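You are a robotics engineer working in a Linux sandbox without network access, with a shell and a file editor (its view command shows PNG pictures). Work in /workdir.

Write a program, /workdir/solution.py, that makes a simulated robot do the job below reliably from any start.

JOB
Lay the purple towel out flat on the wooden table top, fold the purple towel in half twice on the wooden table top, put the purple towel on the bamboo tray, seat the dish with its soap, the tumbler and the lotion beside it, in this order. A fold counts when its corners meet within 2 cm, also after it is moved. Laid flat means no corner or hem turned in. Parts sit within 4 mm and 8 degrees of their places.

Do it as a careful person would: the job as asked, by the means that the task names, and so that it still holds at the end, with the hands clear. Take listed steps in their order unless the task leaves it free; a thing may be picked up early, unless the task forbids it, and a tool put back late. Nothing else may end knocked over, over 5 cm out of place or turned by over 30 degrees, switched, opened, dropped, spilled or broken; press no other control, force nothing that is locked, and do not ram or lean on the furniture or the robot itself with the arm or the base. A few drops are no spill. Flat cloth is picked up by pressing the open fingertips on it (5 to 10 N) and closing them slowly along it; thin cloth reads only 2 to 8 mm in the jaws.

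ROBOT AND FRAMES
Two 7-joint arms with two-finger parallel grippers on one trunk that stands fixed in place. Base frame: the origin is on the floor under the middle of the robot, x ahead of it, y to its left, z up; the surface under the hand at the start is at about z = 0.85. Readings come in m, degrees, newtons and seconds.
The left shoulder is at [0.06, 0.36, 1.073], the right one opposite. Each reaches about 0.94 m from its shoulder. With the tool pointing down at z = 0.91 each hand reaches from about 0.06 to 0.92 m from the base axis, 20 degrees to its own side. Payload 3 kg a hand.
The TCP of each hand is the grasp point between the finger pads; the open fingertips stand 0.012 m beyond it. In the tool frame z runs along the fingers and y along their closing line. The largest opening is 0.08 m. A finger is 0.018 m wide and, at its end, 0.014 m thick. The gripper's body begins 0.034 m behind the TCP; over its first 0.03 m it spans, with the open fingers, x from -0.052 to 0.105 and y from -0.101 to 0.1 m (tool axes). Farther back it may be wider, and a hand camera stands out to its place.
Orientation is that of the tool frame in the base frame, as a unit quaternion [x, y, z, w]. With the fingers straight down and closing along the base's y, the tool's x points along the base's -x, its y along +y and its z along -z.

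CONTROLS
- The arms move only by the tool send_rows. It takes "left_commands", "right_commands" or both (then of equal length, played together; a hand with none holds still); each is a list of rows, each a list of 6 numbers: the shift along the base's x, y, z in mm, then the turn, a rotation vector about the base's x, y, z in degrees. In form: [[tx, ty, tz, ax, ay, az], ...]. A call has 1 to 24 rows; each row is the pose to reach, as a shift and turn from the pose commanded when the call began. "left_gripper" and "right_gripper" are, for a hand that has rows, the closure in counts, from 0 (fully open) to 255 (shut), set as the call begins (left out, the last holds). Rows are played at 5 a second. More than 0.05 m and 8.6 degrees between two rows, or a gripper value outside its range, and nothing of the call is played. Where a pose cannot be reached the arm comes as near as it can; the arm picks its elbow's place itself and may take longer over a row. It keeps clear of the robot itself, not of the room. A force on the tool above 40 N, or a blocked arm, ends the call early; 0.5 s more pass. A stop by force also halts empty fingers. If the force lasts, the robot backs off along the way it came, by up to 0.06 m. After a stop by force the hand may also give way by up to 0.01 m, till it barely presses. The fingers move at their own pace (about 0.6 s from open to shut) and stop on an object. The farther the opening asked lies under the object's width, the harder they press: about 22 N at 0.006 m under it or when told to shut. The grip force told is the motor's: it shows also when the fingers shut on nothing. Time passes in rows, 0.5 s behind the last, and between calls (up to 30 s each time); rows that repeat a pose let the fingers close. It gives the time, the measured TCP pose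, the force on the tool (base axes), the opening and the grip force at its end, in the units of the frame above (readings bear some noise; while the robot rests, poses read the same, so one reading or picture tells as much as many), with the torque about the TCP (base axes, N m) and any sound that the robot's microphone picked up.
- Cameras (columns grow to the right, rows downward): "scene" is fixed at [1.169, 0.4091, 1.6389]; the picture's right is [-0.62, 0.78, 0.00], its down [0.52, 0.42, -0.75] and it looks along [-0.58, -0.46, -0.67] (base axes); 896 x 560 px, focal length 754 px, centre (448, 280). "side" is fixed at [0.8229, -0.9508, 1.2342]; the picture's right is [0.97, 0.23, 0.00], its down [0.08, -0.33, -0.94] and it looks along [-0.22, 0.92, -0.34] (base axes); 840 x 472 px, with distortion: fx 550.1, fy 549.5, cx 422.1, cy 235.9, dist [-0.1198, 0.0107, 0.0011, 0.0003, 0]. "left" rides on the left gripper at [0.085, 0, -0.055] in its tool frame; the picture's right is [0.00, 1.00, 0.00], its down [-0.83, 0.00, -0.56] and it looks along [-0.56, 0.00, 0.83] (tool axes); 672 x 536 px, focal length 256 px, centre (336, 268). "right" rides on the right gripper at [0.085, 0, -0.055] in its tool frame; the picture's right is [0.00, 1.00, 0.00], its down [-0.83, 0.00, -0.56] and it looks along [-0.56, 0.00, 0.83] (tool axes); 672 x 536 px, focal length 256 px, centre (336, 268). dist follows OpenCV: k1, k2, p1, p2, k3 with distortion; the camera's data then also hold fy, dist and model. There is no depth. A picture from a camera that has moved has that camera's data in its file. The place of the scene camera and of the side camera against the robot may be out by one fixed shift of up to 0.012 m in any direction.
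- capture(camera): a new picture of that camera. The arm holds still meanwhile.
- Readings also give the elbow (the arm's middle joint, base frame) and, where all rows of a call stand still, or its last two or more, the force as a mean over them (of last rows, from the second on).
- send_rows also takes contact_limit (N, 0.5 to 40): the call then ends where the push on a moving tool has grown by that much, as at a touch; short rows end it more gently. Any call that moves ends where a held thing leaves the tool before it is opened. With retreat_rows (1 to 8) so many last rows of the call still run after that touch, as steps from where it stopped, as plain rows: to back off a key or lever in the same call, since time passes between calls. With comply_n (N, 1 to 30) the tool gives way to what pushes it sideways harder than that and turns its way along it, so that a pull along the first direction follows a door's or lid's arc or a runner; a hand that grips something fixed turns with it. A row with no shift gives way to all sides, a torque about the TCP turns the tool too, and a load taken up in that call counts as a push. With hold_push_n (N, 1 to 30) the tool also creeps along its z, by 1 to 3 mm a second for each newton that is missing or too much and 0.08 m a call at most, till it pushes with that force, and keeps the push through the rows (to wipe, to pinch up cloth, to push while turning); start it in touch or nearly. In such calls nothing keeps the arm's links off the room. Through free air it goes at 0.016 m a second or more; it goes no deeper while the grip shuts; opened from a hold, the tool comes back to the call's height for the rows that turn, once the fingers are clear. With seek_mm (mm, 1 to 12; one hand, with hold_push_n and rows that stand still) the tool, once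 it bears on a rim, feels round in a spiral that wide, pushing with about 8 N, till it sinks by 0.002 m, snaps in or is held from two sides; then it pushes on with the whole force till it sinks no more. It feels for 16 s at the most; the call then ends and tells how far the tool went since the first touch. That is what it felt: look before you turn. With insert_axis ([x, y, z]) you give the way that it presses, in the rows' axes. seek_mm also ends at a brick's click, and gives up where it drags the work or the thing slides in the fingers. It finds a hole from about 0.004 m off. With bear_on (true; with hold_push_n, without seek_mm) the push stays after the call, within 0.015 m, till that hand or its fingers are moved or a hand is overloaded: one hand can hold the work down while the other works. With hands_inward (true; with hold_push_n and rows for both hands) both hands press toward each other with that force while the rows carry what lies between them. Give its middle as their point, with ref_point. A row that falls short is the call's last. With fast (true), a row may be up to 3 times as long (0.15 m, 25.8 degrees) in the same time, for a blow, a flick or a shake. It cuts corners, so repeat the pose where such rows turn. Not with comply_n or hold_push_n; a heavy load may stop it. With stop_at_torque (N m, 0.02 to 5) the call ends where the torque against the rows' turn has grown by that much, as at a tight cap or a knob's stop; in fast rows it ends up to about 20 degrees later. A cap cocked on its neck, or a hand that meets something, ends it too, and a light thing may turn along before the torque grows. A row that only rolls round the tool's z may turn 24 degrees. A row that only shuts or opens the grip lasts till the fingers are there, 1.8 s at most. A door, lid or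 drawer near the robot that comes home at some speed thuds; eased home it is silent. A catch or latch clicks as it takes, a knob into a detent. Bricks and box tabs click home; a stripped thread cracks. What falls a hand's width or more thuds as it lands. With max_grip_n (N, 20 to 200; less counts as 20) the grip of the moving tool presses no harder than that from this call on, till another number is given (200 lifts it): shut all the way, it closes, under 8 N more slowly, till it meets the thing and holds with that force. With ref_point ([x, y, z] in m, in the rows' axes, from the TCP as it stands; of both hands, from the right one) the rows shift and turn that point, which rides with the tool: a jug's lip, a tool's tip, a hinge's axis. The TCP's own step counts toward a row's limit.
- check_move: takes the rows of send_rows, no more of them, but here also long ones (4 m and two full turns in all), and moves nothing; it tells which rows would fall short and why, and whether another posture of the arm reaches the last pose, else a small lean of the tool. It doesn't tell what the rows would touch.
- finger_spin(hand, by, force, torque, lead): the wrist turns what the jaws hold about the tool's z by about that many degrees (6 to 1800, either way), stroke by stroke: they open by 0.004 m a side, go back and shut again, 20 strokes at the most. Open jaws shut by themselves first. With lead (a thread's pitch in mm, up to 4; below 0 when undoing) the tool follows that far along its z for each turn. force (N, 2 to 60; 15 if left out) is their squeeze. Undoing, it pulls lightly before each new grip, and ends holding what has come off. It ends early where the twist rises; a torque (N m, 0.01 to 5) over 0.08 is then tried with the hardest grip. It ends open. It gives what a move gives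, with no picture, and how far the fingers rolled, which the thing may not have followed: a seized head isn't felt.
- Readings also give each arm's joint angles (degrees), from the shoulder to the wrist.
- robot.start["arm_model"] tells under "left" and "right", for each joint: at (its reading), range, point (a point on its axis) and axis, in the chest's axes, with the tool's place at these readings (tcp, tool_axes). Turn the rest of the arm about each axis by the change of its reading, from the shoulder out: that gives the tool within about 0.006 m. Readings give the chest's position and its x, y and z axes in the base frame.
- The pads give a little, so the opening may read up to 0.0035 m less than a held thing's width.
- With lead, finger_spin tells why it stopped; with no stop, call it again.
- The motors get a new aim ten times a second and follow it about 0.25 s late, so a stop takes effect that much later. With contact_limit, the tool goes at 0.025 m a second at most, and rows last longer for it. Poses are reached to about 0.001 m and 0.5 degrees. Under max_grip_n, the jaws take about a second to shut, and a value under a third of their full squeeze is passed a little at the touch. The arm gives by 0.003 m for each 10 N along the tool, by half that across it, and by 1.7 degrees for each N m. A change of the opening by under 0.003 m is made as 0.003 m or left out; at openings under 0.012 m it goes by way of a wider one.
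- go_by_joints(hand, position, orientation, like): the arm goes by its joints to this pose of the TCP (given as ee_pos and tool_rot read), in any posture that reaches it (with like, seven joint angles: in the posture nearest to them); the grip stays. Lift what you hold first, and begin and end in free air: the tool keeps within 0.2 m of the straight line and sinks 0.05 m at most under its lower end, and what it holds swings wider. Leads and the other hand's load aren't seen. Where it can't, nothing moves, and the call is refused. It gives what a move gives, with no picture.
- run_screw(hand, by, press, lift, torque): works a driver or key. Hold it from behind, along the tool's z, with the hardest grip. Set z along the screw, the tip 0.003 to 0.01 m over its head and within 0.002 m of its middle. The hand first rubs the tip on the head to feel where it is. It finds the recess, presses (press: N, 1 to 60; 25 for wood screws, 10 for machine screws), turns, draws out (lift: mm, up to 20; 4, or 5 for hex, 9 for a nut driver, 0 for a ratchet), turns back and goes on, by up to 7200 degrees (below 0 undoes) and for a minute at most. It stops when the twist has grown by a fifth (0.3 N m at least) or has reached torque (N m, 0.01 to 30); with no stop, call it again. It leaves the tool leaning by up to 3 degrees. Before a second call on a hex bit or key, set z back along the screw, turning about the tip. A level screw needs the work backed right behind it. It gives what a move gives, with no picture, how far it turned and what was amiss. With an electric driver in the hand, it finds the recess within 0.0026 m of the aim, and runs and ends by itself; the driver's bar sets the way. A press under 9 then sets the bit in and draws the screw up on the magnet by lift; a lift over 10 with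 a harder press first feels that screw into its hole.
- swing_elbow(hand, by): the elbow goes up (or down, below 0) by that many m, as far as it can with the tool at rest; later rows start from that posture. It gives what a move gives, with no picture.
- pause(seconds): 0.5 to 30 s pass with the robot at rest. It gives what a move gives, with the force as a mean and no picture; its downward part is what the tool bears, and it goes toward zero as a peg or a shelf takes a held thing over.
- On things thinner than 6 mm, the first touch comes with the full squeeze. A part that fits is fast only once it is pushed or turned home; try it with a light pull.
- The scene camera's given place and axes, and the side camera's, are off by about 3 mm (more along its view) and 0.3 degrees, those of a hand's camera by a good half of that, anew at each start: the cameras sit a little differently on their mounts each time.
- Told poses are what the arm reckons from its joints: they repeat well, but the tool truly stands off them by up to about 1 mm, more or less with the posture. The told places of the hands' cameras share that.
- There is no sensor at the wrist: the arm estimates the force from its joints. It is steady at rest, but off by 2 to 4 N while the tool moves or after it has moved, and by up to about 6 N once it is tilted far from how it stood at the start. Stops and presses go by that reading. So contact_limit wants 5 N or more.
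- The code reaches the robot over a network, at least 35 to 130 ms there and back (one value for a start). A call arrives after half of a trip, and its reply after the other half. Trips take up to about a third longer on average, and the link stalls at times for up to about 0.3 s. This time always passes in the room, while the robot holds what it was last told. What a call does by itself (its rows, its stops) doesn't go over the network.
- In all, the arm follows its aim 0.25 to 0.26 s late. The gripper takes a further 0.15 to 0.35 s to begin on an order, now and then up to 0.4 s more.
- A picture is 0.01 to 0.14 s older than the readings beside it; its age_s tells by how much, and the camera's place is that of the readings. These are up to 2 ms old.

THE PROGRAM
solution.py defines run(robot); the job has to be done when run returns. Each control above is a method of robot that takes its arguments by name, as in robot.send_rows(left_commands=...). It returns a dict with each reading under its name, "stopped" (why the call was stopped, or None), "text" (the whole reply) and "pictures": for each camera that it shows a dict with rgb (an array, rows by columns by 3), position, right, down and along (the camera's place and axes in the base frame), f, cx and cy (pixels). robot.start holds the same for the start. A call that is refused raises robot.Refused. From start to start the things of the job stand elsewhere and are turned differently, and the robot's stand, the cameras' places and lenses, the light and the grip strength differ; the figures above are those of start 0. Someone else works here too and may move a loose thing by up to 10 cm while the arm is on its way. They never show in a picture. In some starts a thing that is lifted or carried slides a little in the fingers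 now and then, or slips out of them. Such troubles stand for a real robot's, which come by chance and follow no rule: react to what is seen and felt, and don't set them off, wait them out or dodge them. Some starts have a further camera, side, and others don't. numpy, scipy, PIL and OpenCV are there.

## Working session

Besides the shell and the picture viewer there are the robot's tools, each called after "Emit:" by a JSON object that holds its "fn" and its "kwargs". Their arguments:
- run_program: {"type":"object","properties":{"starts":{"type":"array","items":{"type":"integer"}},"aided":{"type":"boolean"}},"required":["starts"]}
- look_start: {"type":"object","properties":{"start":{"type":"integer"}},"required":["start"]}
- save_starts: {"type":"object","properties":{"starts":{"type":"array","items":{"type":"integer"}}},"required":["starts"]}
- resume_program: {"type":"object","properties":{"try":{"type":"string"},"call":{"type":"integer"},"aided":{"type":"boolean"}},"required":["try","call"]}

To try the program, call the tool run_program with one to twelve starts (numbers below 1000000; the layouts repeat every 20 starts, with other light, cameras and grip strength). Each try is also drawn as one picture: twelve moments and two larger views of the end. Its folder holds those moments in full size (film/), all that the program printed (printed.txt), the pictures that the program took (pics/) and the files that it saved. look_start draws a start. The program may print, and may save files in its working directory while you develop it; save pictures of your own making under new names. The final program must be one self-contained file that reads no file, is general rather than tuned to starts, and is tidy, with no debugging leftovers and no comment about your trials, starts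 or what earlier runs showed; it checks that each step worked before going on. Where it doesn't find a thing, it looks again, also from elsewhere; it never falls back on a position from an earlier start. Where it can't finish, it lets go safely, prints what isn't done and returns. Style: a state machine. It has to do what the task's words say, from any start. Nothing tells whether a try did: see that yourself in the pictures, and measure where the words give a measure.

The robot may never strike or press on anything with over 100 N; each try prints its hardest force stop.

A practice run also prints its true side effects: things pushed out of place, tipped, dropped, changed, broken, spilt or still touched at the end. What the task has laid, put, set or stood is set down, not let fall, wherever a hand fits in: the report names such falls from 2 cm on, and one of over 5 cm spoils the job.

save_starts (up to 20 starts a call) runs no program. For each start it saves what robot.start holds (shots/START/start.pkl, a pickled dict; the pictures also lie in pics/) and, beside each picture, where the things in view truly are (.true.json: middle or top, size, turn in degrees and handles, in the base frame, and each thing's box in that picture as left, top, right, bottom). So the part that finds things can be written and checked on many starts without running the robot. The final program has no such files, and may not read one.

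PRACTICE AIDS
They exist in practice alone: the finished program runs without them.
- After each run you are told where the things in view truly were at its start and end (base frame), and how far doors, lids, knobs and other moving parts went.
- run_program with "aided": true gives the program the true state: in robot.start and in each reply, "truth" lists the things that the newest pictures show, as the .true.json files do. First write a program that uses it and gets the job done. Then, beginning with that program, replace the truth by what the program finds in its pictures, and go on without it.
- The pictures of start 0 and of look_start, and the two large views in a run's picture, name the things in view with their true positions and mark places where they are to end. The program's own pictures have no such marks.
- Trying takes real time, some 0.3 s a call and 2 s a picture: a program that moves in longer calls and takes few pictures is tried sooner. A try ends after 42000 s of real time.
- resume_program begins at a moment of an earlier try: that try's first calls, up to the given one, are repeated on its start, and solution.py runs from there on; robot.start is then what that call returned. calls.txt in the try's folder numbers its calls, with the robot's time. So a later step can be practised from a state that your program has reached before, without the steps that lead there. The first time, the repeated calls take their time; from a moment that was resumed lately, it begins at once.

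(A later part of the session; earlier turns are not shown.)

Emit:
{"fn": "run_program", "kwargs": {"starts": [11,31,51,71,91,111,131,151,171,191,211,231], "aided": true}}

```text
start 11: the program ran to its end; ended at 101 s after 71 calls; force stops 0; side effects: none; picture: runs/008_start11/film.png
truly, at the start (base frame, m): purple towel middle [0.547, 0.232, 0.862], its own corners [[0.593, 0.096, 0.853], [0.601, 0.095, 0.871], [0.553, 0.375, 0.878], [0.479, 0.365, 0.853]], 31% lying open; wooden table top top [0.785, -0.3, 0.85], turned -90.0 degrees; bamboo tray top [0.665, -0.317, 0.856], turned -90.0 degrees; ribbed soap dish middle [0.467, -0.257, 0.864], turned -3.0 degrees; guest soap middle [0.461, -0.36, 0.867], turned -58.0 degrees; teal tumbler middle [0.457, -0.442, 0.894], turned -93.0 degrees; guest lotion bottle middle [0.453, -0.508, 0.894], turned -93.0 degrees; guest goods tray middle [0.461, -0.368, 0.854], turned -93.0 degrees; bamboo guest tray middle [0.665, -0.37, 0.863], turned -90.0 degrees; foundation brush middle [0.81, 0.157, 0.857], turned 87.0 degrees; pink tablet middle [0.73, 0.314, 0.857], turned 90.0 degrees; worn brush head middle [0.898, 0.0, 1.043], turned -90.0 degrees; orange tablet middle [0.709, 0.335, 0.857], turned 90.0 degrees; tablet dish middle [0.73, 0.335, 0.857], turned 90.0 degrees; toothbrush button middle [0.885, 0.0, 0.95], slid to -0.0 (shut 0.0, open 0.003); powder brush middle [0.85, 0.157, 0.86], turned 94.0 degrees
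truly, at the end (base frame, m): purple towel middle [0.685, -0.318, 0.874], its own corners [[0.761, -0.261, 0.862], [0.744, -0.254, 0.859], [0.745, -0.216, 0.86], [0.724, -0.258, 0.859]], 26% lying open; wooden table top top [0.785, -0.3, 0.85], turned -90.0 degrees; bamboo tray top [0.665, -0.316, 0.856], turned -90.0 degrees; ribbed soap dish middle [0.467, -0.257, 0.864], turned -3.0 degrees; guest soap middle [0.461, -0.36, 0.867], turned -58.0 degrees; teal tumbler middle [0.457, -0.442, 0.894], turned -93.0 degrees; guest lotion bottle middle [0.453, -0.508, 0.894], turned -93.0 degrees; bamboo guest tray middle [0.665, -0.37, 0.863], turned -90.0 degrees; new brush head middle [0.862, -0.05, 0.892], turned 90.0 degrees; guest goods tray middle [0.461, -0.368, 0.854], turned -93.0 degrees; toothbrush button middle [0.885, 0.0, 0.95], slid to -0.0 (shut 0.0, open 0.003); worn brush head middle [0.898, 0.0, 1.043], turned -90.0 degrees; electric toothbrush middle [0.9, 0.0, 0.925], turned -90.0 degrees; foundation brush middle [0.81, 0.157, 0.857], turned 87.0 degrees; powder brush middle [0.85, 0.157, 0.86], turned 94.0 degrees; battery tester button middle [0.978, -0.204, 0.874], slid to -0.0 (shut 0.0, open 0.003)
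truly, parts that move: toothbrush button slides from 0 (shut) to 3 (open) mm: -0 at the start, -0 to -0 on the way, -0 at the end; brush washer start button slides from 0 (shut) to 3 (open) mm: -0 at the start, -0 to -0 on the way, -0 at the end; battery tester button slides from 0 (shut) to 3 (open) mm: -0 at the start, -0 to -0 on the way, -0 at the end

start 31: the program ran to its end; ended at 94 s after 71 calls; force stops 0; side effects: none; picture: runs/008_start31/film.png
truly, at the start (base frame, m): purple towel middle [0.547, 0.232, 0.862], its own corners [[0.593, 0.096, 0.853], [0.601, 0.095, 0.871], [0.553, 0.375, 0.878], [0.479, 0.365, 0.853]], 31% lying open; wooden table top top [0.785, -0.3, 0.85], turned -90.0 degrees; bamboo tray top [0.665, -0.317, 0.856], turned -90.0 degrees; ribbed soap dish middle [0.467, -0.257, 0.864], turned -3.0 degrees; guest soap middle [0.461, -0.36, 0.867], turned -58.0 degrees; teal tumbler middle [0.457, -0.442, 0.894], turned -93.0 degrees; guest lotion bottle middle [0.453, -0.508, 0.894], turned -93.0 degrees; guest goods tray middle [0.461, -0.368, 0.854], turned -93.0 degrees; bamboo guest tray middle [0.665, -0.37, 0.863], turned -90.0 degrees; worn brush head middle [0.898, 0.0, 1.043], turned -90.0 degrees; pink tablet middle [0.73, 0.314, 0.857], turned 90.0 degrees; orange tablet middle [0.709, 0.335, 0.857], turned 90.0 degrees; foundation brush middle [0.81, 0.157, 0.857], turned 87.0 degrees; tablet dish middle [0.73, 0.335, 0.857], turned 90.0 degrees; yellow tablet middle [0.751, 0.335, 0.857], turned 90.0 degrees; white tablet middle [0.73, 0.356, 0.857], turned 90.0 degrees
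truly, at the end (base frame, m): purple towel middle [0.661, -0.308, 0.876], its own corners [[0.749, -0.307, 0.863], [0.704, -0.223, 0.859], [0.767, -0.25, 0.864], [0.739, -0.286, 0.859]], 25% lying open; wooden table top top [0.785, -0.3, 0.85], turned -90.0 degrees; bamboo tray top [0.665, -0.316, 0.856], turned -90.0 degrees; ribbed soap dish middle [0.467, -0.257, 0.864], turned -3.0 degrees; guest soap middle [0.461, -0.36, 0.867], turned -58.0 degrees; teal tumbler middle [0.457, -0.442, 0.894], turned -93.0 degrees; guest lotion bottle middle [0.453, -0.508, 0.894], turned -93.0 degrees; bamboo guest tray middle [0.665, -0.37, 0.863], turned -90.0 degrees; new brush head middle [0.862, -0.05, 0.892], turned 90.0 degrees; guest goods tray middle [0.461, -0.368, 0.854], turned -93.0 degrees; toothbrush button middle [0.885, 0.0, 0.95], slid to -0.0 (shut 0.0, open 0.003); worn brush head middle [0.898, 0.0, 1.043], turned -90.0 degrees; electric toothbrush middle [0.9, 0.0, 0.925], turned -90.0 degrees; foundation brush middle [0.81, 0.157, 0.857], turned 87.0 degrees; powder brush middle [0.85, 0.157, 0.86], turned 94.0 degrees; battery tester button middle [0.978, -0.204, 0.874], slid to -0.0 (shut 0.0, open 0.003)
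truly, parts that move: toothbrush button slides from 0 (shut) to 3 (open) mm: -0 at the start, -0 to -0 on the way, -0 at the end; battery tester button slides from 0 (shut) to 3 (open) mm: -0 at the start, -0 to -0 on the way, -0 at the end

start 51: the program ran to its end; ended at 98 s after 71 calls; force stops 0; side effects: none; picture: runs/008_start51/film.png
truly, at the start (base frame, m): purple towel middle [0.547, 0.232, 0.862], its own corners [[0.593, 0.097, 0.853], [0.6, 0.096, 0.871], [0.553, 0.375, 0.878], [0.479, 0.365, 0.853]], 31% lying open; wooden table top top [0.785, -0.3, 0.85], turned -90.0 degrees; bamboo tray top [0.665, -0.316, 0.856], turned -90.0 degrees; ribbed soap dish middle [0.467, -0.256, 0.864], turned -3.0 degrees; guest soap middle [0.462, -0.36, 0.867], turned -58.0 degrees; teal tumbler middle [0.457, -0.442, 0.894], turned -93.0 degrees; guest lotion bottle middle [0.453, -0.508, 0.894], turned -93.0 degrees; guest goods tray middle [0.461, -0.368, 0.854], turned -93.0 degrees; bamboo guest tray middle [0.665, -0.37, 0.863], turned -90.0 degrees; worn brush head middle [0.898, 0.0, 1.043], turned -90.0 degrees; foundation brush middle [0.81, 0.157, 0.857], turned 87.0 degrees; toothbrush button middle [0.885, 0.0, 0.95], slid to -0.0 (shut 0.0, open 0.003); pink tablet middle [0.73, 0.314, 0.857], turned 90.0 degrees; powder brush middle [0.85, 0.157, 0.86], turned 94.0 degrees; orange tablet middle [0.709, 0.335, 0.857], turned 90.0 degrees; tablet dish middle [0.73, 0.335, 0.857], turned 90.0 degrees
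truly, at the end (base frame, m): purple towel middle [0.678, -0.312, 0.877], its own corners [[0.751, -0.266, 0.859], [0.716, -0.286, 0.859], [0.73, -0.236, 0.865], [0.728, -0.225, 0.859]], 22% lying open; wooden table top top [0.785, -0.3, 0.85], turned -90.0 degrees; bamboo tray top [0.665, -0.316, 0.856], turned -90.0 degrees; ribbed soap dish middle [0.467, -0.256, 0.864], turned -3.0 degrees; guest soap middle [0.462, -0.36, 0.867], turned -58.0 degrees; teal tumbler middle [0.457, -0.442, 0.894], turned -93.0 degrees; guest lotion bottle middle [0.453, -0.508, 0.894], turned -93.0 degrees; bamboo guest tray middle [0.665, -0.37, 0.863], turned -90.0 degrees; guest goods tray middle [0.461, -0.368, 0.854], turned -93.0 degrees; new brush head middle [0.862, -0.05, 0.892], turned 90.0 degrees; toothbrush button middle [0.885, 0.0, 0.95], slid to -0.0 (shut 0.0, open 0.003); worn brush head middle [0.898, 0.0, 1.043], turned -90.0 degrees; electric toothbrush middle [0.9, 0.0, 0.925], turned -90.0 degrees; foundation brush middle [0.81, 0.157, 0.857], turned 87.0 degrees; powder brush middle [0.85, 0.157, 0.86], turned 94.0 degrees; battery tester button middle [0.978, -0.204, 0.874], slid to -0.0 (shut 0.0, open 0.003)
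truly, parts that move: toothbrush button slides from 0 (shut) to 3 (open) mm: -0 at the start, -0 to -0 on the way, -0 at the end; battery tester button slides from 0 (shut) to 3 (open) mm: -0 at the start, -0 to -0 on the way, -0 at the end

start 71: the program ran to its end; ended at 91 s after 72 calls; force stops 0; side effects: none; picture: runs/008_start71/film.png
truly, at the start (base frame, m): purple towel middle [0.547, 0.232, 0.862], its own corners [[0.593, 0.097, 0.853], [0.6, 0.096, 0.871], [0.553, 0.375, 0.878], [0.479, 0.365, 0.853]], 31% lying open; wooden table top top [0.785, -0.3, 0.85], turned -90.0 degrees; bamboo tray top [0.665, -0.316, 0.856], turned -90.0 degrees; ribbed soap dish middle [0.467, -0.256, 0.864], turned -3.0 degrees; guest soap middle [0.462, -0.36, 0.867], turned -58.0 degrees; teal tumbler middle [0.457, -0.442, 0.894], turned -93.0 degrees; guest lotion bottle middle [0.453, -0.508, 0.894], turned -93.0 degrees; guest goods tray middle [0.461, -0.368, 0.854], turned -93.0 degrees; bamboo guest tray middle [0.665, -0.37, 0.863], turned -90.0 degrees
truly, at the end (base frame, m): purple towel middle [0.671, -0.319, 0.875], its own corners [[0.753, -0.278, 0.859], [0.75, -0.297, 0.859], [0.763, -0.248, 0.863], [0.744, -0.274, 0.859]], 25% lying open; wooden table top top [0.785, -0.3, 0.85], turned -90.0 degrees; bamboo tray top [0.665, -0.316, 0.856], turned -90.0 degrees; ribbed soap dish middle [0.467, -0.256, 0.864], turned -3.0 degrees; guest soap middle [0.462, -0.36, 0.867], turned -58.0 degrees; teal tumbler middle [0.457, -0.442, 0.894], turned -93.0 degrees; guest lotion bottle middle [0.453, -0.508, 0.894], turned -93.0 degrees; bamboo guest tray middle [0.665, -0.37, 0.863], turned -90.0 degrees; new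 brush head middle [0.862, -0.05, 0.892], turned 90.0 degrees; guest goods tray middle [0.461, -0.368, 0.854], turned -93.0 degrees; toothbrush button middle [0.885, 0.0, 0.95], slid to -0.0 (shut 0.0, open 0.003); worn brush head middle [0.898, 0.0, 1.043], turned -90.0 degrees; electric toothbrush middle [0.9, 0.0, 0.925], turned -90.0 degrees; foundation brush middle [0.81, 0.157, 0.857], turned 87.0 degrees; powder brush middle [0.85, 0.157, 0.86], turned 94.0 degrees; battery tester button middle [0.978, -0.204, 0.874], slid to -0.0 (shut 0.0, open 0.003)
truly, parts that move: toothbrush button slides from 0 (shut) to 3 (open) mm: -0 at the start, -0 to -0 on the way, -0 at the end; battery tester button slides from 0 (shut) to 3 (open) mm: -0 at the start, -0 to -0 on the way, -0 at the end

start 91: the program ran to its end; ended at 94 s after 72 calls; force stops 0; side effects: none; picture: runs/008_start91/film.png
truly, at the start (base frame, m): purple towel middle [0.547, 0.232, 0.862], its own corners [[0.593, 0.096, 0.853], [0.601, 0.095, 0.871], [0.553, 0.375, 0.878], [0.479, 0.365, 0.853]], 31% lying open; wooden table top top [0.785, -0.3, 0.85], turned -90.0 degrees; bamboo tray top [0.665, -0.317, 0.856], turned -90.0 degrees; ribbed soap dish middle [0.467, -0.257, 0.864], turned -3.0 degrees; guest soap middle [0.461, -0.36, 0.867], turned -58.0 degrees; teal tumbler middle [0.457, -0.442, 0.894], turned -93.0 degrees; guest lotion bottle middle [0.453, -0.508, 0.894], turned -93.0 degrees; guest goods tray middle [0.461, -0.368, 0.854], turned -93.0 degrees; bamboo guest tray middle [0.665, -0.37, 0.863], turned -90.0 degrees; orange tablet middle [0.709, 0.335, 0.857], turned 90.0 degrees; pink tablet middle [0.73, 0.314, 0.857], turned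 90.0 degrees; worn brush head middle [0.898, 0.0, 1.043], turned -90.0 degrees; foundation brush middle [0.81, 0.157, 0.857], turned 87.0 degrees; tablet dish middle [0.73, 0.335, 0.857], turned 90.0 degrees; white tablet middle [0.73, 0.356, 0.857], turned 90.0 degrees; yellow tablet middle [0.751, 0.335, 0.857], turned 90.0 degrees
truly, at the end (base frame, m): purple towel middle [0.667, -0.315, 0.879], its own corners [[0.753, -0.286, 0.86], [0.737, -0.302, 0.859], [0.758, -0.265, 0.859], [0.719, -0.275, 0.859]], 22% lying open; wooden table top top [0.785, -0.3, 0.85], turned -90.0 degrees; bamboo tray top [0.665, -0.317, 0.856], turned -90.0 degrees; ribbed soap dish middle [0.467, -0.257, 0.864], turned -3.0 degrees; guest soap middle [0.461, -0.36, 0.867], turned -58.0 degrees; teal tumbler middle [0.457, -0.442, 0.894], turned -93.0 degrees; guest lotion bottle middle [0.453, -0.508, 0.894], turned -93.0 degrees; bamboo guest tray middle [0.665, -0.37, 0.863], turned -90.0 degrees; new brush head middle [0.862, -0.05, 0.892], turned 90.0 degrees; guest goods tray middle [0.461, -0.368, 0.854], turned -93.0 degrees; toothbrush button middle [0.885, 0.0, 0.95], slid to -0.0 (shut 0.0, open 0.003); worn brush head middle [0.898, 0.0, 1.043], turned -90.0 degrees; electric toothbrush middle [0.9, 0.0, 0.925], turned -90.0 degrees; foundation brush middle [0.81, 0.157, 0.857], turned 87.0 degrees; powder brush middle [0.85, 0.157, 0.86], turned 94.0 degrees; battery tester button middle [0.978, -0.204, 0.874], slid to -0.0 (shut 0.0, open 0.003)
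truly, parts that move: toothbrush button slides from 0 (shut) to 3 (open) mm: -0 at the start, -0 to -0 on the way, -0 at the end; battery tester button slides from 0 (shut) to 3 (open) mm: -0 at the start, -0 to -0 on the way, -0 at the end

start 111: the program ran to its end; ended at 101 s after 72 calls; force stops 0; side effects: none; picture: runs/008_start111/film.png
truly, at the start (base frame, m): purple towel middle [0.547, 0.232, 0.862], its own corners [[0.593, 0.097, 0.853], [0.6, 0.096, 0.871], [0.553, 0.375, 0.878], [0.479, 0.365, 0.853]], 31% lying open; wooden table top top [0.785, -0.3, 0.85], turned -90.0 degrees; bamboo tray top [0.665, -0.316, 0.856], turned -90.0 degrees; ribbed soap dish middle [0.467, -0.256, 0.864], turned -3.0 degrees; guest soap middle [0.462, -0.36, 0.867], turned -58.0 degrees; teal tumbler middle [0.457, -0.442, 0.894], turned -93.0 degrees; guest lotion bottle middle [0.453, -0.508, 0.894], turned -93.0 degrees; guest goods tray middle [0.461, -0.368, 0.854], turned -93.0 degrees; bamboo guest tray middle [0.665, -0.37, 0.863], turned -90.0 degrees; worn brush head middle [0.898, 0.0, 1.043], turned -90.0 degrees; toothbrush button middle [0.885, 0.0, 0.95], slid to -0.0 (shut 0.0, open 0.003); foundation brush middle [0.81, 0.157, 0.857], turned 87.0 degrees; new brush head middle [0.862, -0.05, 0.892], turned 90.0 degrees; electric toothbrush middle [0.9, 0.0, 0.925], turned -90.0 degrees; powder brush middle [0.85, 0.157, 0.86], turned 94.0 degrees; pink tablet middle [0.73, 0.314, 0.857], turned 90.0 degrees
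truly, at the end (base frame, m): purple towel middle [0.667, -0.31, 0.874], its own corners [[0.744, -0.254, 0.86], [0.737, -0.279, 0.859], [0.75, -0.221, 0.859], [0.73, -0.24, 0.867]], 27% lying open; wooden table top top [0.785, -0.3, 0.85], turned -90.0 degrees; bamboo tray top [0.665, -0.316, 0.856], turned -90.0 degrees; ribbed soap dish middle [0.467, -0.256, 0.864], turned -3.0 degrees; guest soap middle [0.462, -0.36, 0.867], turned -58.0 degrees; teal tumbler middle [0.457, -0.442, 0.894], turned -93.0 degrees; guest lotion bottle middle [0.453, -0.508, 0.894], turned -93.0 degrees; bamboo guest tray middle [0.665, -0.37, 0.863], turned -90.0 degrees; new brush head middle [0.862, -0.05, 0.892], turned 90.0 degrees; guest goods tray middle [0.461, -0.368, 0.854], turned -93.0 degrees; toothbrush button middle [0.885, 0.0, 0.95], slid to -0.0 (shut 0.0, open 0.003); worn brush head middle [0.898, 0.0, 1.043], turned -90.0 degrees; electric toothbrush middle [0.9, 0.0, 0.925], turned -90.0 degrees; foundation brush middle [0.81, 0.157, 0.857], turned 87.0 degrees; powder brush middle [0.85, 0.157, 0.86], turned 94.0 degrees; battery tester button middle [0.978, -0.204, 0.874], slid to -0.0 (shut 0.0, open 0.003)
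truly, parts that move: toothbrush button slides from 0 (shut) to 3 (open) mm: -0 at the start, -0 to -0 on the way, -0 at the end; battery tester button slides from 0 (shut) to 3 (open) mm: -0 at the start, -0 to -0 on the way, -0 at the end

start 131: the program ran to its end; ended at 101 s after 71 calls; force stops 0; side effects: none; picture: runs/008_start131/film.png
truly, at the start (base frame, m): purple towel middle [0.547, 0.232, 0.862], its own corners [[0.593, 0.096, 0.853], [0.601, 0.095, 0.871], [0.553, 0.375, 0.878], [0.479, 0.365, 0.853]], 31% lying open; wooden table top top [0.785, -0.3, 0.85], turned -90.0 degrees; bamboo tray top [0.665, -0.317, 0.856], turned -90.0 degrees; ribbed soap dish middle [0.467, -0.257, 0.864], turned -3.0 degrees; guest soap middle [0.461, -0.36, 0.867], turned -58.0 degrees; teal tumbler middle [0.457, -0.442, 0.894], turned -93.0 degrees; guest lotion bottle middle [0.453, -0.508, 0.894], turned -93.0 degrees; bamboo guest tray middle [0.665, -0.37, 0.863], turned -90.0 degrees; guest goods tray middle [0.461, -0.368, 0.854], turned -93.0 degrees; worn brush head middle [0.898, 0.0, 1.043], turned -90.0 degrees; foundation brush middle [0.81, 0.157, 0.857], turned 87.0 degrees; pink tablet middle [0.73, 0.314, 0.857], turned 90.0 degrees; orange tablet middle [0.709, 0.335, 0.857], turned 90.0 degrees; toothbrush button middle [0.885, 0.0, 0.95], slid to -0.0 (shut 0.0, open 0.003); tablet dish middle [0.73, 0.335, 0.857], turned 90.0 degrees; yellow tablet middle [0.751, 0.335, 0.857], turned 90.0 degrees
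truly, at the end (base frame, m): purple towel middle [0.674, -0.312, 0.875], its own corners [[0.758, -0.301, 0.859], [0.727, -0.295, 0.864], [0.76, -0.24, 0.861], [0.744, -0.273, 0.859]], 25% lying open; wooden table top top [0.785, -0.3, 0.85], turned -90.0 degrees; bamboo tray top [0.665, -0.317, 0.856], turned -90.0 degrees; ribbed soap dish middle [0.467, -0.257, 0.864], turned -3.0 degrees; guest soap middle [0.461, -0.36, 0.867], turned -58.0 degrees; teal tumbler middle [0.457, -0.442, 0.894], turned -93.0 degrees; guest lotion bottle middle [0.453, -0.508, 0.894], turned -93.0 degrees; bamboo guest tray middle [0.665, -0.37, 0.863], turned -90.0 degrees; guest goods tray middle [0.461, -0.368, 0.854], turned -93.0 degrees; new brush head middle [0.862, -0.05, 0.892], turned 90.0 degrees; toothbrush button middle [0.885, 0.0, 0.95], slid to -0.0 (shut 0.0, open 0.003); electric toothbrush middle [0.9, 0.0, 0.925], turned -90.0 degrees; foundation brush middle [0.81, 0.157, 0.857], turned 87.0 degrees; powder brush middle [0.85, 0.157, 0.86], turned 94.0 degrees; battery tester button middle [0.978, -0.204, 0.874], slid to -0.0 (shut 0.0, open 0.003); battery charger middle [0.995, -0.315, 0.869], turned -90.0 degrees
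truly, parts that move: toothbrush button slides from 0 (shut) to 3 (open) mm: -0 at the start, -0 to -0 on the way, -0 at the end; brush washer start button slides from 0 (shut) to 3 (open) mm: -0 at the start, -0 to -0 on the way, -0 at the end; battery tester button slides from 0 (shut) to 3 (open) mm: -0 at the start, -0 to -0 on the way, -0 at the end

start 151: the program ran to its end; ended at 97 s after 71 calls; force stops 0; side effects: none; picture: runs/008_start151/film.png
truly, at the start (base frame, m): purple towel middle [0.547, 0.232, 0.862], its own corners [[0.593, 0.097, 0.853], [0.6, 0.096, 0.871], [0.553, 0.375, 0.878], [0.479, 0.365, 0.853]], 31% lying open; wooden table top top [0.785, -0.3, 0.85], turned -90.0 degrees; bamboo tray top [0.665, -0.316, 0.856], turned -90.0 degrees; ribbed soap dish middle [0.467, -0.256, 0.864], turned -3.0 degrees; guest soap middle [0.462, -0.36, 0.867], turned -58.0 degrees; teal tumbler middle [0.457, -0.442, 0.894], turned -93.0 degrees; guest lotion bottle middle [0.453, -0.508, 0.894], turned -93.0 degrees; guest goods tray middle [0.461, -0.368, 0.854], turned -93.0 degrees; bamboo guest tray middle [0.665, -0.37, 0.863], turned -90.0 degrees
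truly, at the end (base frame, m): purple towel middle [0.671, -0.301, 0.875], its own corners [[0.768, -0.257, 0.859], [0.765, -0.326, 0.861], [0.764, -0.228, 0.861], [0.737, -0.238, 0.86]], 27% lying open; wooden table top top [0.785, -0.3, 0.85], turned -90.0 degrees; bamboo tray top [0.665, -0.316, 0.856], turned -90.0 degrees; ribbed soap dish middle [0.467, -0.256, 0.864], turned -3.0 degrees; guest soap middle [0.462, -0.36, 0.867], turned -58.0 degrees; teal tumbler middle [0.457, -0.442, 0.894], turned -93.0 degrees; guest lotion bottle middle [0.453, -0.508, 0.894], turned -93.0 degrees; bamboo guest tray middle [0.665, -0.37, 0.863], turned -90.0 degrees; new brush head middle [0.862, -0.05, 0.892], turned 90.0 degrees; guest goods tray middle [0.461, -0.368, 0.854], turned -93.0 degrees; toothbrush button middle [0.885, 0.0, 0.95], slid to -0.0 (shut 0.0, open 0.003); worn brush head middle [0.898, 0.0, 1.043], turned -90.0 degrees; electric toothbrush middle [0.9, 0.0, 0.925], turned -90.0 degrees; foundation brush middle [0.81, 0.157, 0.857], turned 87.0 degrees; powder brush middle [0.85, 0.157, 0.86], turned 94.0 degrees; battery tester button middle [0.978, -0.204, 0.874], slid to -0.0 (shut 0.0, open 0.003)
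truly, parts that move: toothbrush button slides from 0 (shut) to 3 (open) mm: -0 at the start, -0 to -0 on the way, -0 at the end; brush washer start button slides from 0 (shut) to 3 (open) mm: -0 at the start, -0 to -0 on the way, -0 at the end; battery tester button slides from 0 (shut) to 3 (open) mm: -0 at the start, -0 to -0 on the way, -0 at the end

start 171: the program ran to its end; ended at 101 s after 71 calls; force stops 0; side effects: none; picture: runs/008_start171/film.png
truly, at the start (base frame, m): purple towel middle [0.547, 0.232, 0.862], its own corners [[0.593, 0.097, 0.853], [0.6, 0.096, 0.871], [0.553, 0.375, 0.878], [0.479, 0.365, 0.853]], 31% lying open; wooden table top top [0.785, -0.3, 0.85], turned -90.0 degrees; bamboo tray top [0.665, -0.316, 0.856], turned -90.0 degrees; ribbed soap dish middle [0.467, -0.256, 0.864], turned -3.0 degrees; guest soap middle [0.462, -0.36, 0.867], turned -58.0 degrees; teal tumbler middle [0.457, -0.442, 0.894], turned -93.0 degrees; guest lotion bottle middle [0.453, -0.508, 0.894], turned -93.0 degrees; guest goods tray middle [0.461, -0.368, 0.854], turned -93.0 degrees; bamboo guest tray middle [0.665, -0.37, 0.863], turned -90.0 degrees
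truly, at the end (base frame, m): purple towel middle [0.672, -0.304, 0.873], its own corners [[0.739, -0.294, 0.859], [0.738, -0.302, 0.862], [0.757, -0.238, 0.86], [0.738, -0.244, 0.859]], 26% lying open; wooden table top top [0.785, -0.3, 0.85], turned -90.0 degrees; bamboo tray top [0.665, -0.316, 0.856], turned -90.0 degrees; ribbed soap dish middle [0.467, -0.256, 0.864], turned -3.0 degrees; guest soap middle [0.462, -0.36, 0.867], turned -58.0 degrees; teal tumbler middle [0.457, -0.442, 0.894], turned -93.0 degrees; guest lotion bottle middle [0.453, -0.508, 0.894], turned -93.0 degrees; bamboo guest tray middle [0.665, -0.37, 0.863], turned -90.0 degrees; guest goods tray middle [0.461, -0.368, 0.854], turned -93.0 degrees; new brush head middle [0.862, -0.05, 0.892], turned 90.0 degrees; toothbrush button middle [0.885, 0.0, 0.95], slid to -0.0 (shut 0.0, open 0.003); worn brush head middle [0.898, 0.0, 1.043], turned -90.0 degrees; electric toothbrush middle [0.9, 0.0, 0.925], turned -90.0 degrees; foundation brush middle [0.81, 0.157, 0.857], turned 87.0 degrees; powder brush middle [0.85, 0.157, 0.86], turned 94.0 degrees; battery tester button middle [0.978, -0.204, 0.874], slid to -0.0 (shut 0.0, open 0.003)
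truly, parts that move: toothbrush button slides from 0 (shut) to 3 (open) mm: -0 at the start, -0 to -0 on the way, -0 at the end; battery tester button slides from 0 (shut) to 3 (open) mm: -0 at the start, -0 to -0 on the way, -0 at the end

start 191: the program ran to its end; ended at 96 s after 72 calls; force stops 0; side effects: none; picture: runs/008_start191/film.png
truly, at the start (base frame, m): purple towel middle [0.547, 0.232, 0.862], its own corners [[0.593, 0.097, 0.853], [0.6, 0.096, 0.871], [0.553, 0.375, 0.878], [0.479, 0.365, 0.853]], 31% lying open; wooden table top top [0.785, -0.3, 0.85], turned -90.0 degrees; bamboo tray top [0.665, -0.316, 0.856], turned -90.0 degrees; ribbed soap dish middle [0.467, -0.256, 0.864], turned -3.0 degrees; guest soap middle [0.462, -0.36, 0.867], turned -58.0 degrees; teal tumbler middle [0.457, -0.442, 0.894], turned -93.0 degrees; guest lotion bottle middle [0.453, -0.508, 0.894], turned -93.0 degrees; guest goods tray middle [0.461, -0.368, 0.854], turned -93.0 degrees; bamboo guest tray middle [0.665, -0.37, 0.863], turned -90.0 degrees; worn brush head middle [0.898, 0.0, 1.043], turned -90.0 degrees; foundation brush middle [0.81, 0.157, 0.857], turned 87.0 degrees; pink tablet middle [0.73, 0.314, 0.857], turned 90.0 degrees; orange tablet middle [0.709, 0.335, 0.857], turned 90.0 degrees; toothbrush button middle [0.885, 0.0, 0.95], slid to -0.0 (shut 0.0, open 0.003); tablet dish middle [0.73, 0.335, 0.857], turned 90.0 degrees; yellow tablet middle [0.751, 0.335, 0.857], turned 90.0 degrees
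truly, at the end (base frame, m): purple towel middle [0.667, -0.316, 0.875], its own corners [[0.747, -0.291, 0.859], [0.733, -0.294, 0.864], [0.762, -0.247, 0.866], [0.735, -0.267, 0.859]], 25% lying open; wooden table top top [0.785, -0.3, 0.85], turned -90.0 degrees; bamboo tray top [0.665, -0.316, 0.856], turned -90.0 degrees; ribbed soap dish middle [0.467, -0.256, 0.864], turned -3.0 degrees; guest soap middle [0.462, -0.36, 0.867], turned -58.0 degrees; teal tumbler middle [0.457, -0.442, 0.894], turned -93.0 degrees; guest lotion bottle middle [0.453, -0.508, 0.894], turned -93.0 degrees; bamboo guest tray middle [0.665, -0.37, 0.863], turned -90.0 degrees; new brush head middle [0.862, -0.05, 0.892], turned 90.0 degrees; guest goods tray middle [0.461, -0.368, 0.854], turned -93.0 degrees; toothbrush button middle [0.885, 0.0, 0.95], slid to -0.0 (shut 0.0, open 0.003); worn brush head middle [0.898, 0.0, 1.043], turned -90.0 degrees; electric toothbrush middle [0.9, 0.0, 0.925], turned -90.0 degrees; foundation brush middle [0.81, 0.157, 0.857], turned 87.0 degrees; powder brush middle [0.85, 0.157, 0.86], turned 94.0 degrees; battery tester button middle [0.978, -0.204, 0.874], slid to -0.0 (shut 0.0, open 0.003)
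truly, parts that move: toothbrush button slides from 0 (shut) to 3 (open) mm: -0 at the start, -0 to -0 on the way, -0 at the end; battery tester button slides from 0 (shut) to 3 (open) mm: -0 at the start, -0 to -0 on the way, -0 at the end

start 211: the program ran to its end; ended at 95 s after 72 calls; force stops 0; side effects: none; picture: runs/008_start211/film.png
truly, at the start (base frame, m): purple towel middle [0.547, 0.232, 0.862], its own corners [[0.593, 0.097, 0.853], [0.6, 0.096, 0.871], [0.553, 0.375, 0.878], [0.479, 0.365, 0.853]], 31% lying open; wooden table top top [0.785, -0.3, 0.85], turned -90.0 degrees; bamboo tray top [0.665, -0.316, 0.856], turned -90.0 degrees; ribbed soap dish middle [0.467, -0.256, 0.864], turned -3.0 degrees; guest soap middle [0.462, -0.36, 0.867], turned -58.0 degrees; teal tumbler middle [0.457, -0.442, 0.894], turned -93.0 degrees; guest lotion bottle middle [0.453, -0.508, 0.894], turned -93.0 degrees; guest goods tray middle [0.461, -0.368, 0.854], turned -93.0 degrees; bamboo guest tray middle [0.665, -0.37, 0.863], turned -90.0 degrees; pink tablet middle [0.73, 0.314, 0.857], turned 90.0 degrees; orange tablet middle [0.709, 0.335, 0.857], turned 90.0 degrees; foundation brush middle [0.81, 0.157, 0.857], turned 87.0 degrees; worn brush head middle [0.898, 0.0, 1.043], turned -90.0 degrees; tablet dish middle [0.73, 0.335, 0.857], turned 90.0 degrees; yellow tablet middle [0.751, 0.335, 0.857], turned 90.0 degrees; white tablet middle [0.73, 0.356, 0.857], turned 90.0 degrees
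truly, at the end (base frame, m): purple towel middle [0.665, -0.312, 0.878], its own corners [[0.75, -0.287, 0.861], [0.751, -0.29, 0.869], [0.759, -0.264, 0.859], [0.723, -0.276, 0.859]], 23% lying open; wooden table top top [0.785, -0.3, 0.85], turned -90.0 degrees; bamboo tray top [0.665, -0.316, 0.856], turned -90.0 degrees; ribbed soap dish middle [0.467, -0.256, 0.864], turned -3.0 degrees; guest soap middle [0.462, -0.36, 0.867], turned -58.0 degrees; teal tumbler middle [0.457, -0.442, 0.894], turned -93.0 degrees; guest lotion bottle middle [0.453, -0.508, 0.894], turned -93.0 degrees; bamboo guest tray middle [0.665, -0.37, 0.863], turned -90.0 degrees; new brush head middle [0.862, -0.05, 0.892], turned 90.0 degrees; guest goods tray middle [0.461, -0.368, 0.854], turned -93.0 degrees; toothbrush button middle [0.885, 0.0, 0.95], slid to -0.0 (shut 0.0, open 0.003); worn brush head middle [0.898, 0.0, 1.043], turned -90.0 degrees; electric toothbrush middle [0.9, 0.0, 0.925], turned -90.0 degrees; foundation brush middle [0.81, 0.157, 0.857], turned 87.0 degrees; powder brush middle [0.85, 0.157, 0.86], turned 94.0 degrees; battery tester button middle [0.978, -0.204, 0.874], slid to -0.0 (shut 0.0, open 0.003)
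truly, parts that move: toothbrush button slides from 0 (shut) to 3 (open) mm: -0 at the start, -0 to -0 on the way, -0 at the end; battery tester button slides from 0 (shut) to 3 (open) mm: -0 at the start, -0 to -0 on the way, -0 at the end

start 231: the program ran to its end; ended at 98 s after 72 calls; force stops 0; side effects: none; picture: runs/008_start231/film.png
truly, at the start (base frame, m): purple towel middle [0.547, 0.232, 0.862], its own corners [[0.593, 0.096, 0.853], [0.601, 0.095, 0.871], [0.553, 0.375, 0.878], [0.479, 0.365, 0.853]], 31% lying open; wooden table top top [0.785, -0.3, 0.85], turned -90.0 degrees; bamboo tray top [0.665, -0.317, 0.856], turned -90.0 degrees; ribbed soap dish middle [0.467, -0.257, 0.864], turned -3.0 degrees; guest soap middle [0.461, -0.36, 0.867], turned -58.0 degrees; teal tumbler middle [0.457, -0.442, 0.894], turned -93.0 degrees; guest lotion bottle middle [0.453, -0.508, 0.894], turned -93.0 degrees; guest goods tray middle [0.461, -0.368, 0.854], turned -93.0 degrees; bamboo guest tray middle [0.665, -0.37, 0.863], turned -90.0 degrees; worn brush head middle [0.898, 0.0, 1.043], turned -90.0 degrees; foundation brush middle [0.81, 0.157, 0.857], turned 87.0 degrees; toothbrush button middle [0.885, 0.0, 0.95], slid to -0.0 (shut 0.0, open 0.003); pink tablet middle [0.73, 0.314, 0.857], turned 90.0 degrees; orange tablet middle [0.709, 0.335, 0.857], turned 90.0 degrees; powder brush middle [0.85, 0.157, 0.86], turned 94.0 degrees; tablet dish middle [0.73, 0.335, 0.857], turned 90.0 degrees
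truly, at the end (base frame, m): purple towel middle [0.666, -0.312, 0.873], its own corners [[0.74, -0.281, 0.859], [0.766, -0.283, 0.859], [0.765, -0.235, 0.859], [0.726, -0.266, 0.86]], 27% lying open; wooden table top top [0.785, -0.3, 0.85], turned -90.0 degrees; bamboo tray top [0.665, -0.317, 0.856], turned -90.0 degrees; ribbed soap dish middle [0.467, -0.257, 0.864], turned -3.0 degrees; guest soap middle [0.461, -0.36, 0.867], turned -58.0 degrees; teal tumbler middle [0.457, -0.442, 0.894], turned -93.0 degrees; guest lotion bottle middle [0.453, -0.508, 0.894], turned -93.0 degrees; bamboo guest tray middle [0.665, -0.37, 0.863], turned -90.0 degrees; new brush head middle [0.862, -0.05, 0.892], turned 90.0 degrees; guest goods tray middle [0.461, -0.368, 0.854], turned -93.0 degrees; toothbrush button middle [0.885, 0.0, 0.95], slid to -0.0 (shut 0.0, open 0.003); worn brush head middle [0.898, 0.0, 1.043], turned -90.0 degrees; electric toothbrush middle [0.9, 0.0, 0.925], turned -90.0 degrees; foundation brush middle [0.81, 0.157, 0.857], turned 87.0 degrees; powder brush middle [0.85, 0.157, 0.86], turned 94.0 degrees; battery tester button middle [0.978, -0.204, 0.874], slid to -0.0 (shut 0.0, open 0.003)
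truly, parts that move: toothbrush button slides from 0 (shut) to 3 (open) mm: -0 at the start, -0 to -0 on the way, -0 at the end; brush washer start button slides from 0 (shut) to 3 (open) mm: -0 at the start, -0 to -0 on the way, -0 at the end; battery tester button slides from 0 (shut) to 3 (open) mm: -0 at the start, -0 to -0 on the way, -0 at the end
```

```bash
cd /workdir; for d in 11 31 51 71 91 111 131 151 171 191 211 231; do echo == $d; grep -E "PINCH F|PINCH T|HANG1|LAID|ERR|STOP|unpin|!!" runs/008_start$d/log.txt | sed -E 's/, /,/g; s/ t[0-9]+ .*\| .* \|/ ->/; s/ g[0-9]+ z[0-9.]+//g; s/\{.*//' | cut -c1-130 | paste -sd' ' | sed 's/PINCH/\n/g'; done
```

```text
== 11

 F1 (0.04,0.025,0.02,0) -> l o3.9 r o4.6 HANG1 l o3.9 r o4.6 [-10,-5,0] [-19,-7,-3] [35,38,38,38] LAID1 l o3.9 r o4.6 [-10,-6,-9] [-9,-6,-10] ERR1 [-10,-6,-9] [-9,-7,-9] 
 F2 (0.05,8,0.0,0.02) -> l o8.0 LAID2 l o7.6 [[-4,35,0],[0,0,0],[-8,69,3],[-39,75,0]] ERR2 [[-6,35,0],[0,0,0],[-18,74,3],[-50,75,0]]  
 T (0.06,8) -> r o16.1 ERR3 [[17,-7,3],[0,0,0],[1,38,1],[-20,-4,0]] [20,-2,-106]
== 31

 F1 (0.05,0.025,0.07,0) -> l o4.4 r o4.2 HANG1 l o4.3 r o4.2 [-10,-5,-2] [-10,-7,-3] [37,40,39,37] LAID1 l o4.4 r o4.5 [-11,-7,-7] [-10,-6,-11] ERR1 [-12,-7,-7] [-10,-6,-10] 
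 F2 (0.06,8,0.0,0.05) -> l o10.3 LAID2 l o9.6 [[-5,24,0],[0,0,0],[14,17,11],[-11,19,9]] ERR2 [[-5,25,0],[0,0,0],[15,17,9],[-10,20,9]]  
 T (0.06,10) -> r o12.8 ERR3 [[45,-84,4],[0,0,0],[63,-27,5],[35,-63,0]] [-4,9,-104]
== 51

 F1 (0.04,0.05,0.045,0) -> l o4.0 r o4.0 HANG1 l o4.0 r o4.0 [-30,4,-34] [0,-7,-31] [22,53,56,22] LAID1 l o4.0 r o4.0 [31,-8,-10] [28,-8,-11] ERR1 [31,-8,-10] [27,-7,-10] 
 F2 (0.075,8,0.0,0.02) -> l o9.6 LAID2 l o8.8 [[40,28,0],[0,0,0],[16,41,13],[37,51,2]] ERR2 [[40,28,0],[0,0,0],[18,42,14],[38,51,4]]  
 T (0.07,8) -> r o17.2 ERR3 [[35,20,0],[0,0,0],[14,50,6],[12,61,0]] [13,5,-103]
== 71

 F1 (0.05,0.05,0.02,0) -> l o4.2 r o4.2 HANG1 l o4.2 r o4.2 [-22,-16,-1] [-10,-8,4] [44,40,40,39] LAID1 l o4.2 r o4.2 [-2,-24,-5] [-14,-9,-10] ERR1 [-3,-24,-6] [-14,-9,-9] 
 F2 (0.05,10,0.0,0.05) -> l o8.7 LAID2 l o8.4 [[8,44,1],[0,0,0],[18,56,11],[0,46,6]] ERR2 [[8,44,1],[0,0,0],[19,56,11],[1,46,6]]  
 T (0.07,10) -> r o17.9 ERR3 [[3,19,0],[0,0,0],[13,49,4],[-6,23,0]] [6,-3,-105]
== 91

 F1 (0.04,0.025,0.07,0) -> l o4.3 r o4.3 HANG1 l o4.3 r o4.3 [-9,-4,-1] [-10,-6,-3] [34,37,38,37] LAID1 l o4.4 r o4.4 [-11,-5,-8] [-6,-6,-11] ERR1 [-11,-5,-8] [-6,-7,-10] 
 F2 (0.06,10,0.0,0.02) -> l o11.1 LAID2 l o9.5 [[5,11,2],[0,0,0],[3,50,0],[-27,52,0]] ERR2 [[4,11,2],[0,0,0],[5,52,0],[-26,51,0]]  
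 T (0.08,8) -> r o23.0 ERR3 [[16,16,1],[0,0,0],[21,37,0],[-18,27,0]] [2,2,-101]
== 111

 F1 (0.05,0.025,0.045,0) -> l o4.7 r o6.1 HANG1 l o4.7 r o4.7 [-11,-7,-1] [-11,-8,-1] [39,40,38,37] LAID1 l o4.7 r o4.7 [-8,-9,-7] [-14,-7,-9] ERR1 [-8,-9,-7] [-14,-7,-9] 
 F2 (0.075,10,0.0,0.05) -> l o13.5 LAID2 l o12.8 [[-1,16,1],[0,0,0],[4,50,0],[-10,21,4]] ERR2 [[-1,15,0],[0,0,0],[5,49,0],[-10,21,4]]  
 T (0.08,10) -> r o18.5 ERR3 [[7,25,1],[0,0,0],[13,58,0],[-7,39,8]] [2,7,-106]
== 131

 F1 (0.04,0.05,0.02,0) -> l o3.9 r o3.9 HANG1 l o3.9 r o3.9 [-15,-3,-3] [-21,-7,-5] [34,39,38,35] LAID1 l o3.9 r o3.9 [0,-8,-12] [-5,-8,-11] ERR1 [0,-7,-11] [-5,-9,-11] 
 F2 (0.05,8,0.02,0.02) -> l o7.8 LAID2 l o7.8 [[34,11,1],[0,0,0],[24,26,9],[12,17,5]] ERR2 [[34,11,1],[0,0,0],[25,25,9],[12,17,5]]  
 T (0.06,8) -> r o18.2 ERR3 [[31,-6,-5],[0,0,0],[33,55,-3],[17,22,-5]] [9,5,-105]
== 151

 F1 (0.05,0.05,0.07,0) -> l o8.1 r o7.0 HANG1 l o7.5 r o5.8 [-25,-24,-3] [-19,-5,2] [41,39,43,40] LAID1 l o7.8 r o6.4 [-6,-25,-4] [-9,-6,-11] ERR1 [-8,-24,-3] [-10,-6,-11] 
 F2 (0.06,8,0.02,0.05) -> l o11.0 LAID2 l o11.0 [[8,56,0],[0,0,0],[5,82,1],[-23,67,4]] ERR2 [[7,74,0],[0,0,0],[4,98,2],[-24,81,4]]  
 T (0.06,10) -> r o18.3 ERR3 [[3,69,-2],[0,0,0],[-1,98,0],[-28,88,-1]] [6,16,-105]
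== 171

 F1 (0.04,0.025,0.045,20) -> l o4.1 r o4.8 HANG1 l o4.1 r o4.8 [-10,-5,-1] [-10,-6,-3] [35,38,39,38] LAID1 l o3.9 r o4.8 [-7,-7,-7] [-8,-6,-10] ERR1 [-7,-7,-7] [-8,-6,-10] 
 F2 (0.075,8,0.02,0.02) -> l o8.4 LAID2 l o7.8 [[-10,36,0],[0,0,0],[-9,62,11],[-19,53,3]] ERR2 [[-9,36,0],[0,0,0],[-7,61,7],[-19,53,3]]  
 T (0.07,8) -> r o16.5 ERR3 [[1,8,-3],[0,0,0],[19,64,-2],[0,58,-3]] [7,13,-107]
== 191

 F1 (0.05,0.025,0.02,20) -> l o3.8 r o4.1 HANG1 l o3.8 r o4.1 [-9,-8,-3] [-14,-9,-2] [38,40,40,37] LAID1 l o3.8 r o3.8 [-10,-9,-7] [-8,-8,-11] ERR1 [-10,-9,-7] [-8,-8,-11] 
 F2 (0.05,10,0.02,0.05) -> l o8.5 LAID2 l o7.8 [[15,17,0],[0,0,0],[28,16,10],[3,17,6]] ERR2 [[15,17,0],[0,0,0],[28,17,9],[3,17,6]]  
 T (0.07,10) -> r o16.2 ERR3 [[14,3,-5],[0,0,0],[29,47,2],[2,27,-5]] [2,1,-105]
== 211

 F1 (0.04,0.05,0.07,20) -> l o4.7 r o4.6 HANG1 l o4.7 r o4.6 [-34,-43,-1] [-17,-2,-6] [33,39,37,36] LAID1 l o4.7 r o4.4 [-24,-32,-2] [-3,0,-11] ERR1 [-24,-32,-3] [-3,0,-11] 
 F2 (0.06,10,0.02,0.02) -> l o8.4 LAID2 l o8.2 [[-3,23,0],[0,0,0],[-2,76,0],[-32,61,0]] ERR2 [[-4,22,0],[0,0,0],[0,77,0],[-32,60,0]]  
 T (0.08,8) -> r o22.0 ERR3 [[-1,3,-8],[0,0,0],[8,26,-10],[-28,14,-10]] [0,5,-102]
== 231

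 F1 (0.05,0.05,0.045,20) -> l o5.8 r o4.3 HANG1 l o5.0 r o4.3 [-14,-27,1] [-24,-22,21] [58,37,47,48] LAID1 l o5.0 r o4.3 [-32,-19,-3] [-39,-19,-3] ERR1 [-32,-19,-3] [-39,-19,-3] 
 F2 (0.075,10,0.02,0.05) -> l o9.0 LAID2 l o8.6 [[-31,28,0],[0,0,0],[-6,53,0],[-50,44,0]] ERR2 [[-31,29,0],[0,0,0],[-7,54,0],[-50,44,0]]  
 T (0.08,10) -> r o16.2 ERR3 [[-26,2,0],[0,0,0],[-1,48,0],[-40,17,1]] [1,5,-107]
```

```bash
cd /workdir; ls runs/008_start191/pics/*.png | xargs -n1 basename | paste -sd' '; cat dev/mont.py | head -20; grep -E "HANG|DOWN3|OBS" runs/008_start191/log.txt | cut -c1-200
```

```text
000_left.png 000_right.png 000_scene.png 000_side.png 008_left.png 009_right.png 019_left.png 020_right.png 028_left.png 029_right.png 032_left.png 035_left.png 040_scene.png 041_left.png 042_right.png 050_left.png 053_right.png 055_right.png 058_right.png 059_left.png 063_scene.png 064_left.png 065_right.png 074_right.png 076_left.png 080_left.png 085_scene.png 086_left.png 087_right.png
import sys,cv2,numpy as np
def mont(ims,cols,w=None,labels=None):
    out=[]
    for k,im in enumerate(ims):
        if isinstance(im,str): im=cv2.imread(im)
        if im is None: im=np.zeros((100,100,3),np.uint8)
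        if im.ndim==2: im=cv2.cvtColor(im,cv2.COLOR_GRAY2BGR)
        if w: im=cv2.resize(im,(w,int(im.shape[0]*w/im.shape[1])),interpolation=cv2.INTER_AREA if w<im.shape[1] else cv2.INTER_CUBIC)
        im=im.copy()
        if labels: 
            cv2.putText(im,str(labels[k]),(4,18),0,0.55,(0,0,0),3);cv2.putText(im,str(labels[k]),(4,18),0,0.55,(0,255,255),1)
        out.append(im)
    H=max(i.shape[0] for i in out);W=max(i.shape[1] for i in out)
    rows=(len(out)+cols-1)//cols
    M=np.zeros((H*rows,W*cols,3),np.uint8)
    for k,im in enumerate(out):
        M[k//cols*H:k//cols*H+im.shape[0],k%cols*W:k%cols*W+im.shape[1]]=im
    return M
if __name__=='__main__':
    o,cols,w=sys.argv[1],int(sys.argv[2]),int(sys.argv[3])
  OBS FLAT [[0.407, -0.168, 0.853], [0.759, -0.156, 0.856], [0.758, 0.132, 0.854], [0.404, 0.13, 0.853]] open 0.99 top 0.861
  OBS hang1 [[0.646, -0.164, 0.888], [0.66, -0.155, 0.89], [0.662, 0.142, 0.89], [0.653, 0.134, 0.887]] open 0.08 top 1.066
HANG1 l o3.8 g36 z215.9 r o4.1 g37 z215.2 [-9, -8, -3] [-14, -9, -2] [38, 40, 40, 37]
  OBS laid1 [[0.6, -0.165, 0.853], [0.608, -0.157, 0.864], [0.62, 0.141, 0.86], [0.61, 0.132, 0.853]] open 0.51 top 0.88
  OBS FOLD1 [[0.6, -0.165, 0.853], [0.608, -0.157, 0.864], [0.62, 0.141, 0.86], [0.61, 0.132, 0.853]] open 0.54 top 0.877
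  OBS half up [[0.605, -0.095, 0.853], [0.612, -0.087, 0.862], [0.625, 0.053, 0.859], [0.614, 0.045, 0.853]] open 0.29 top 0.963
  OBS hang2 [[0.612, 0.087, 0.885], [0.601, 0.077, 0.894], [0.62, 0.142, 0.901], [0.599, 0.112, 0.889]] open 0.12 top 1.044
HANG2 l o8.2 g36 z190.2 [[67, -13, -155], [56, -23, -146], [75, 42, -139], [54, 12, -151]]
  OBS laid2 [[0.617, 0.036, 0.853], [0.602, 0.019, 0.853], [0.63, 0.035, 0.863], [0.605, 0.036, 0.859]] open 0.27 top 0.901
  OBS FOLD2 [[0.617, 0.036, 0.853], [0.602, 0.019, 0.853], [0.63, 0.036, 0.862], [0.605, 0.036, 0.859]] open 0.29 top 0.893
  OBS up [[0.612, -0.02, 0.906], [0.6, -0.03, 0.914], [0.625, -0.002, 0.925], [0.6, -0.012, 0.916]] open 0.16 top 0.996
HANG3 r o15.6 g35 z124.7 [[83, 18, -69], [71, 8, -61], [96, 36, -50], [71, 26, -59]]
  OBS down [[0.75, -0.295, 0.859], [0.736, -0.301, 0.864], [0.757, -0.255, 0.869], [0.733, -0.272, 0.859]] open 0.18 top 0.912
DOWN3 r o15.5 g35 z38.4 [[85, 21, -29], [70, 15, -24], [92, 61, -19], [68, 44, -29]]
  OBS TRAY [[0.747, -0.291, 0.859], [0.733, -0.294, 0.864], [0.762, -0.247, 0.866], [0.735, -0.267, 0.859]] open 0.25 top 0.904
```

```bash
cd /workdir; d=runs/008_start191/pics; python3 dev/mont.py /tmp/m.png 3 520 $d/019_left.png $d/020_right.png $d/032_left.png $d/035_left.png $d/041_left.png $d/042_right.png $d/055_right.png $d/058_right.png $d/064_left.png $d/076_left.png $d/080_left.png $d/087_right.png
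```

```text
(no output)
```

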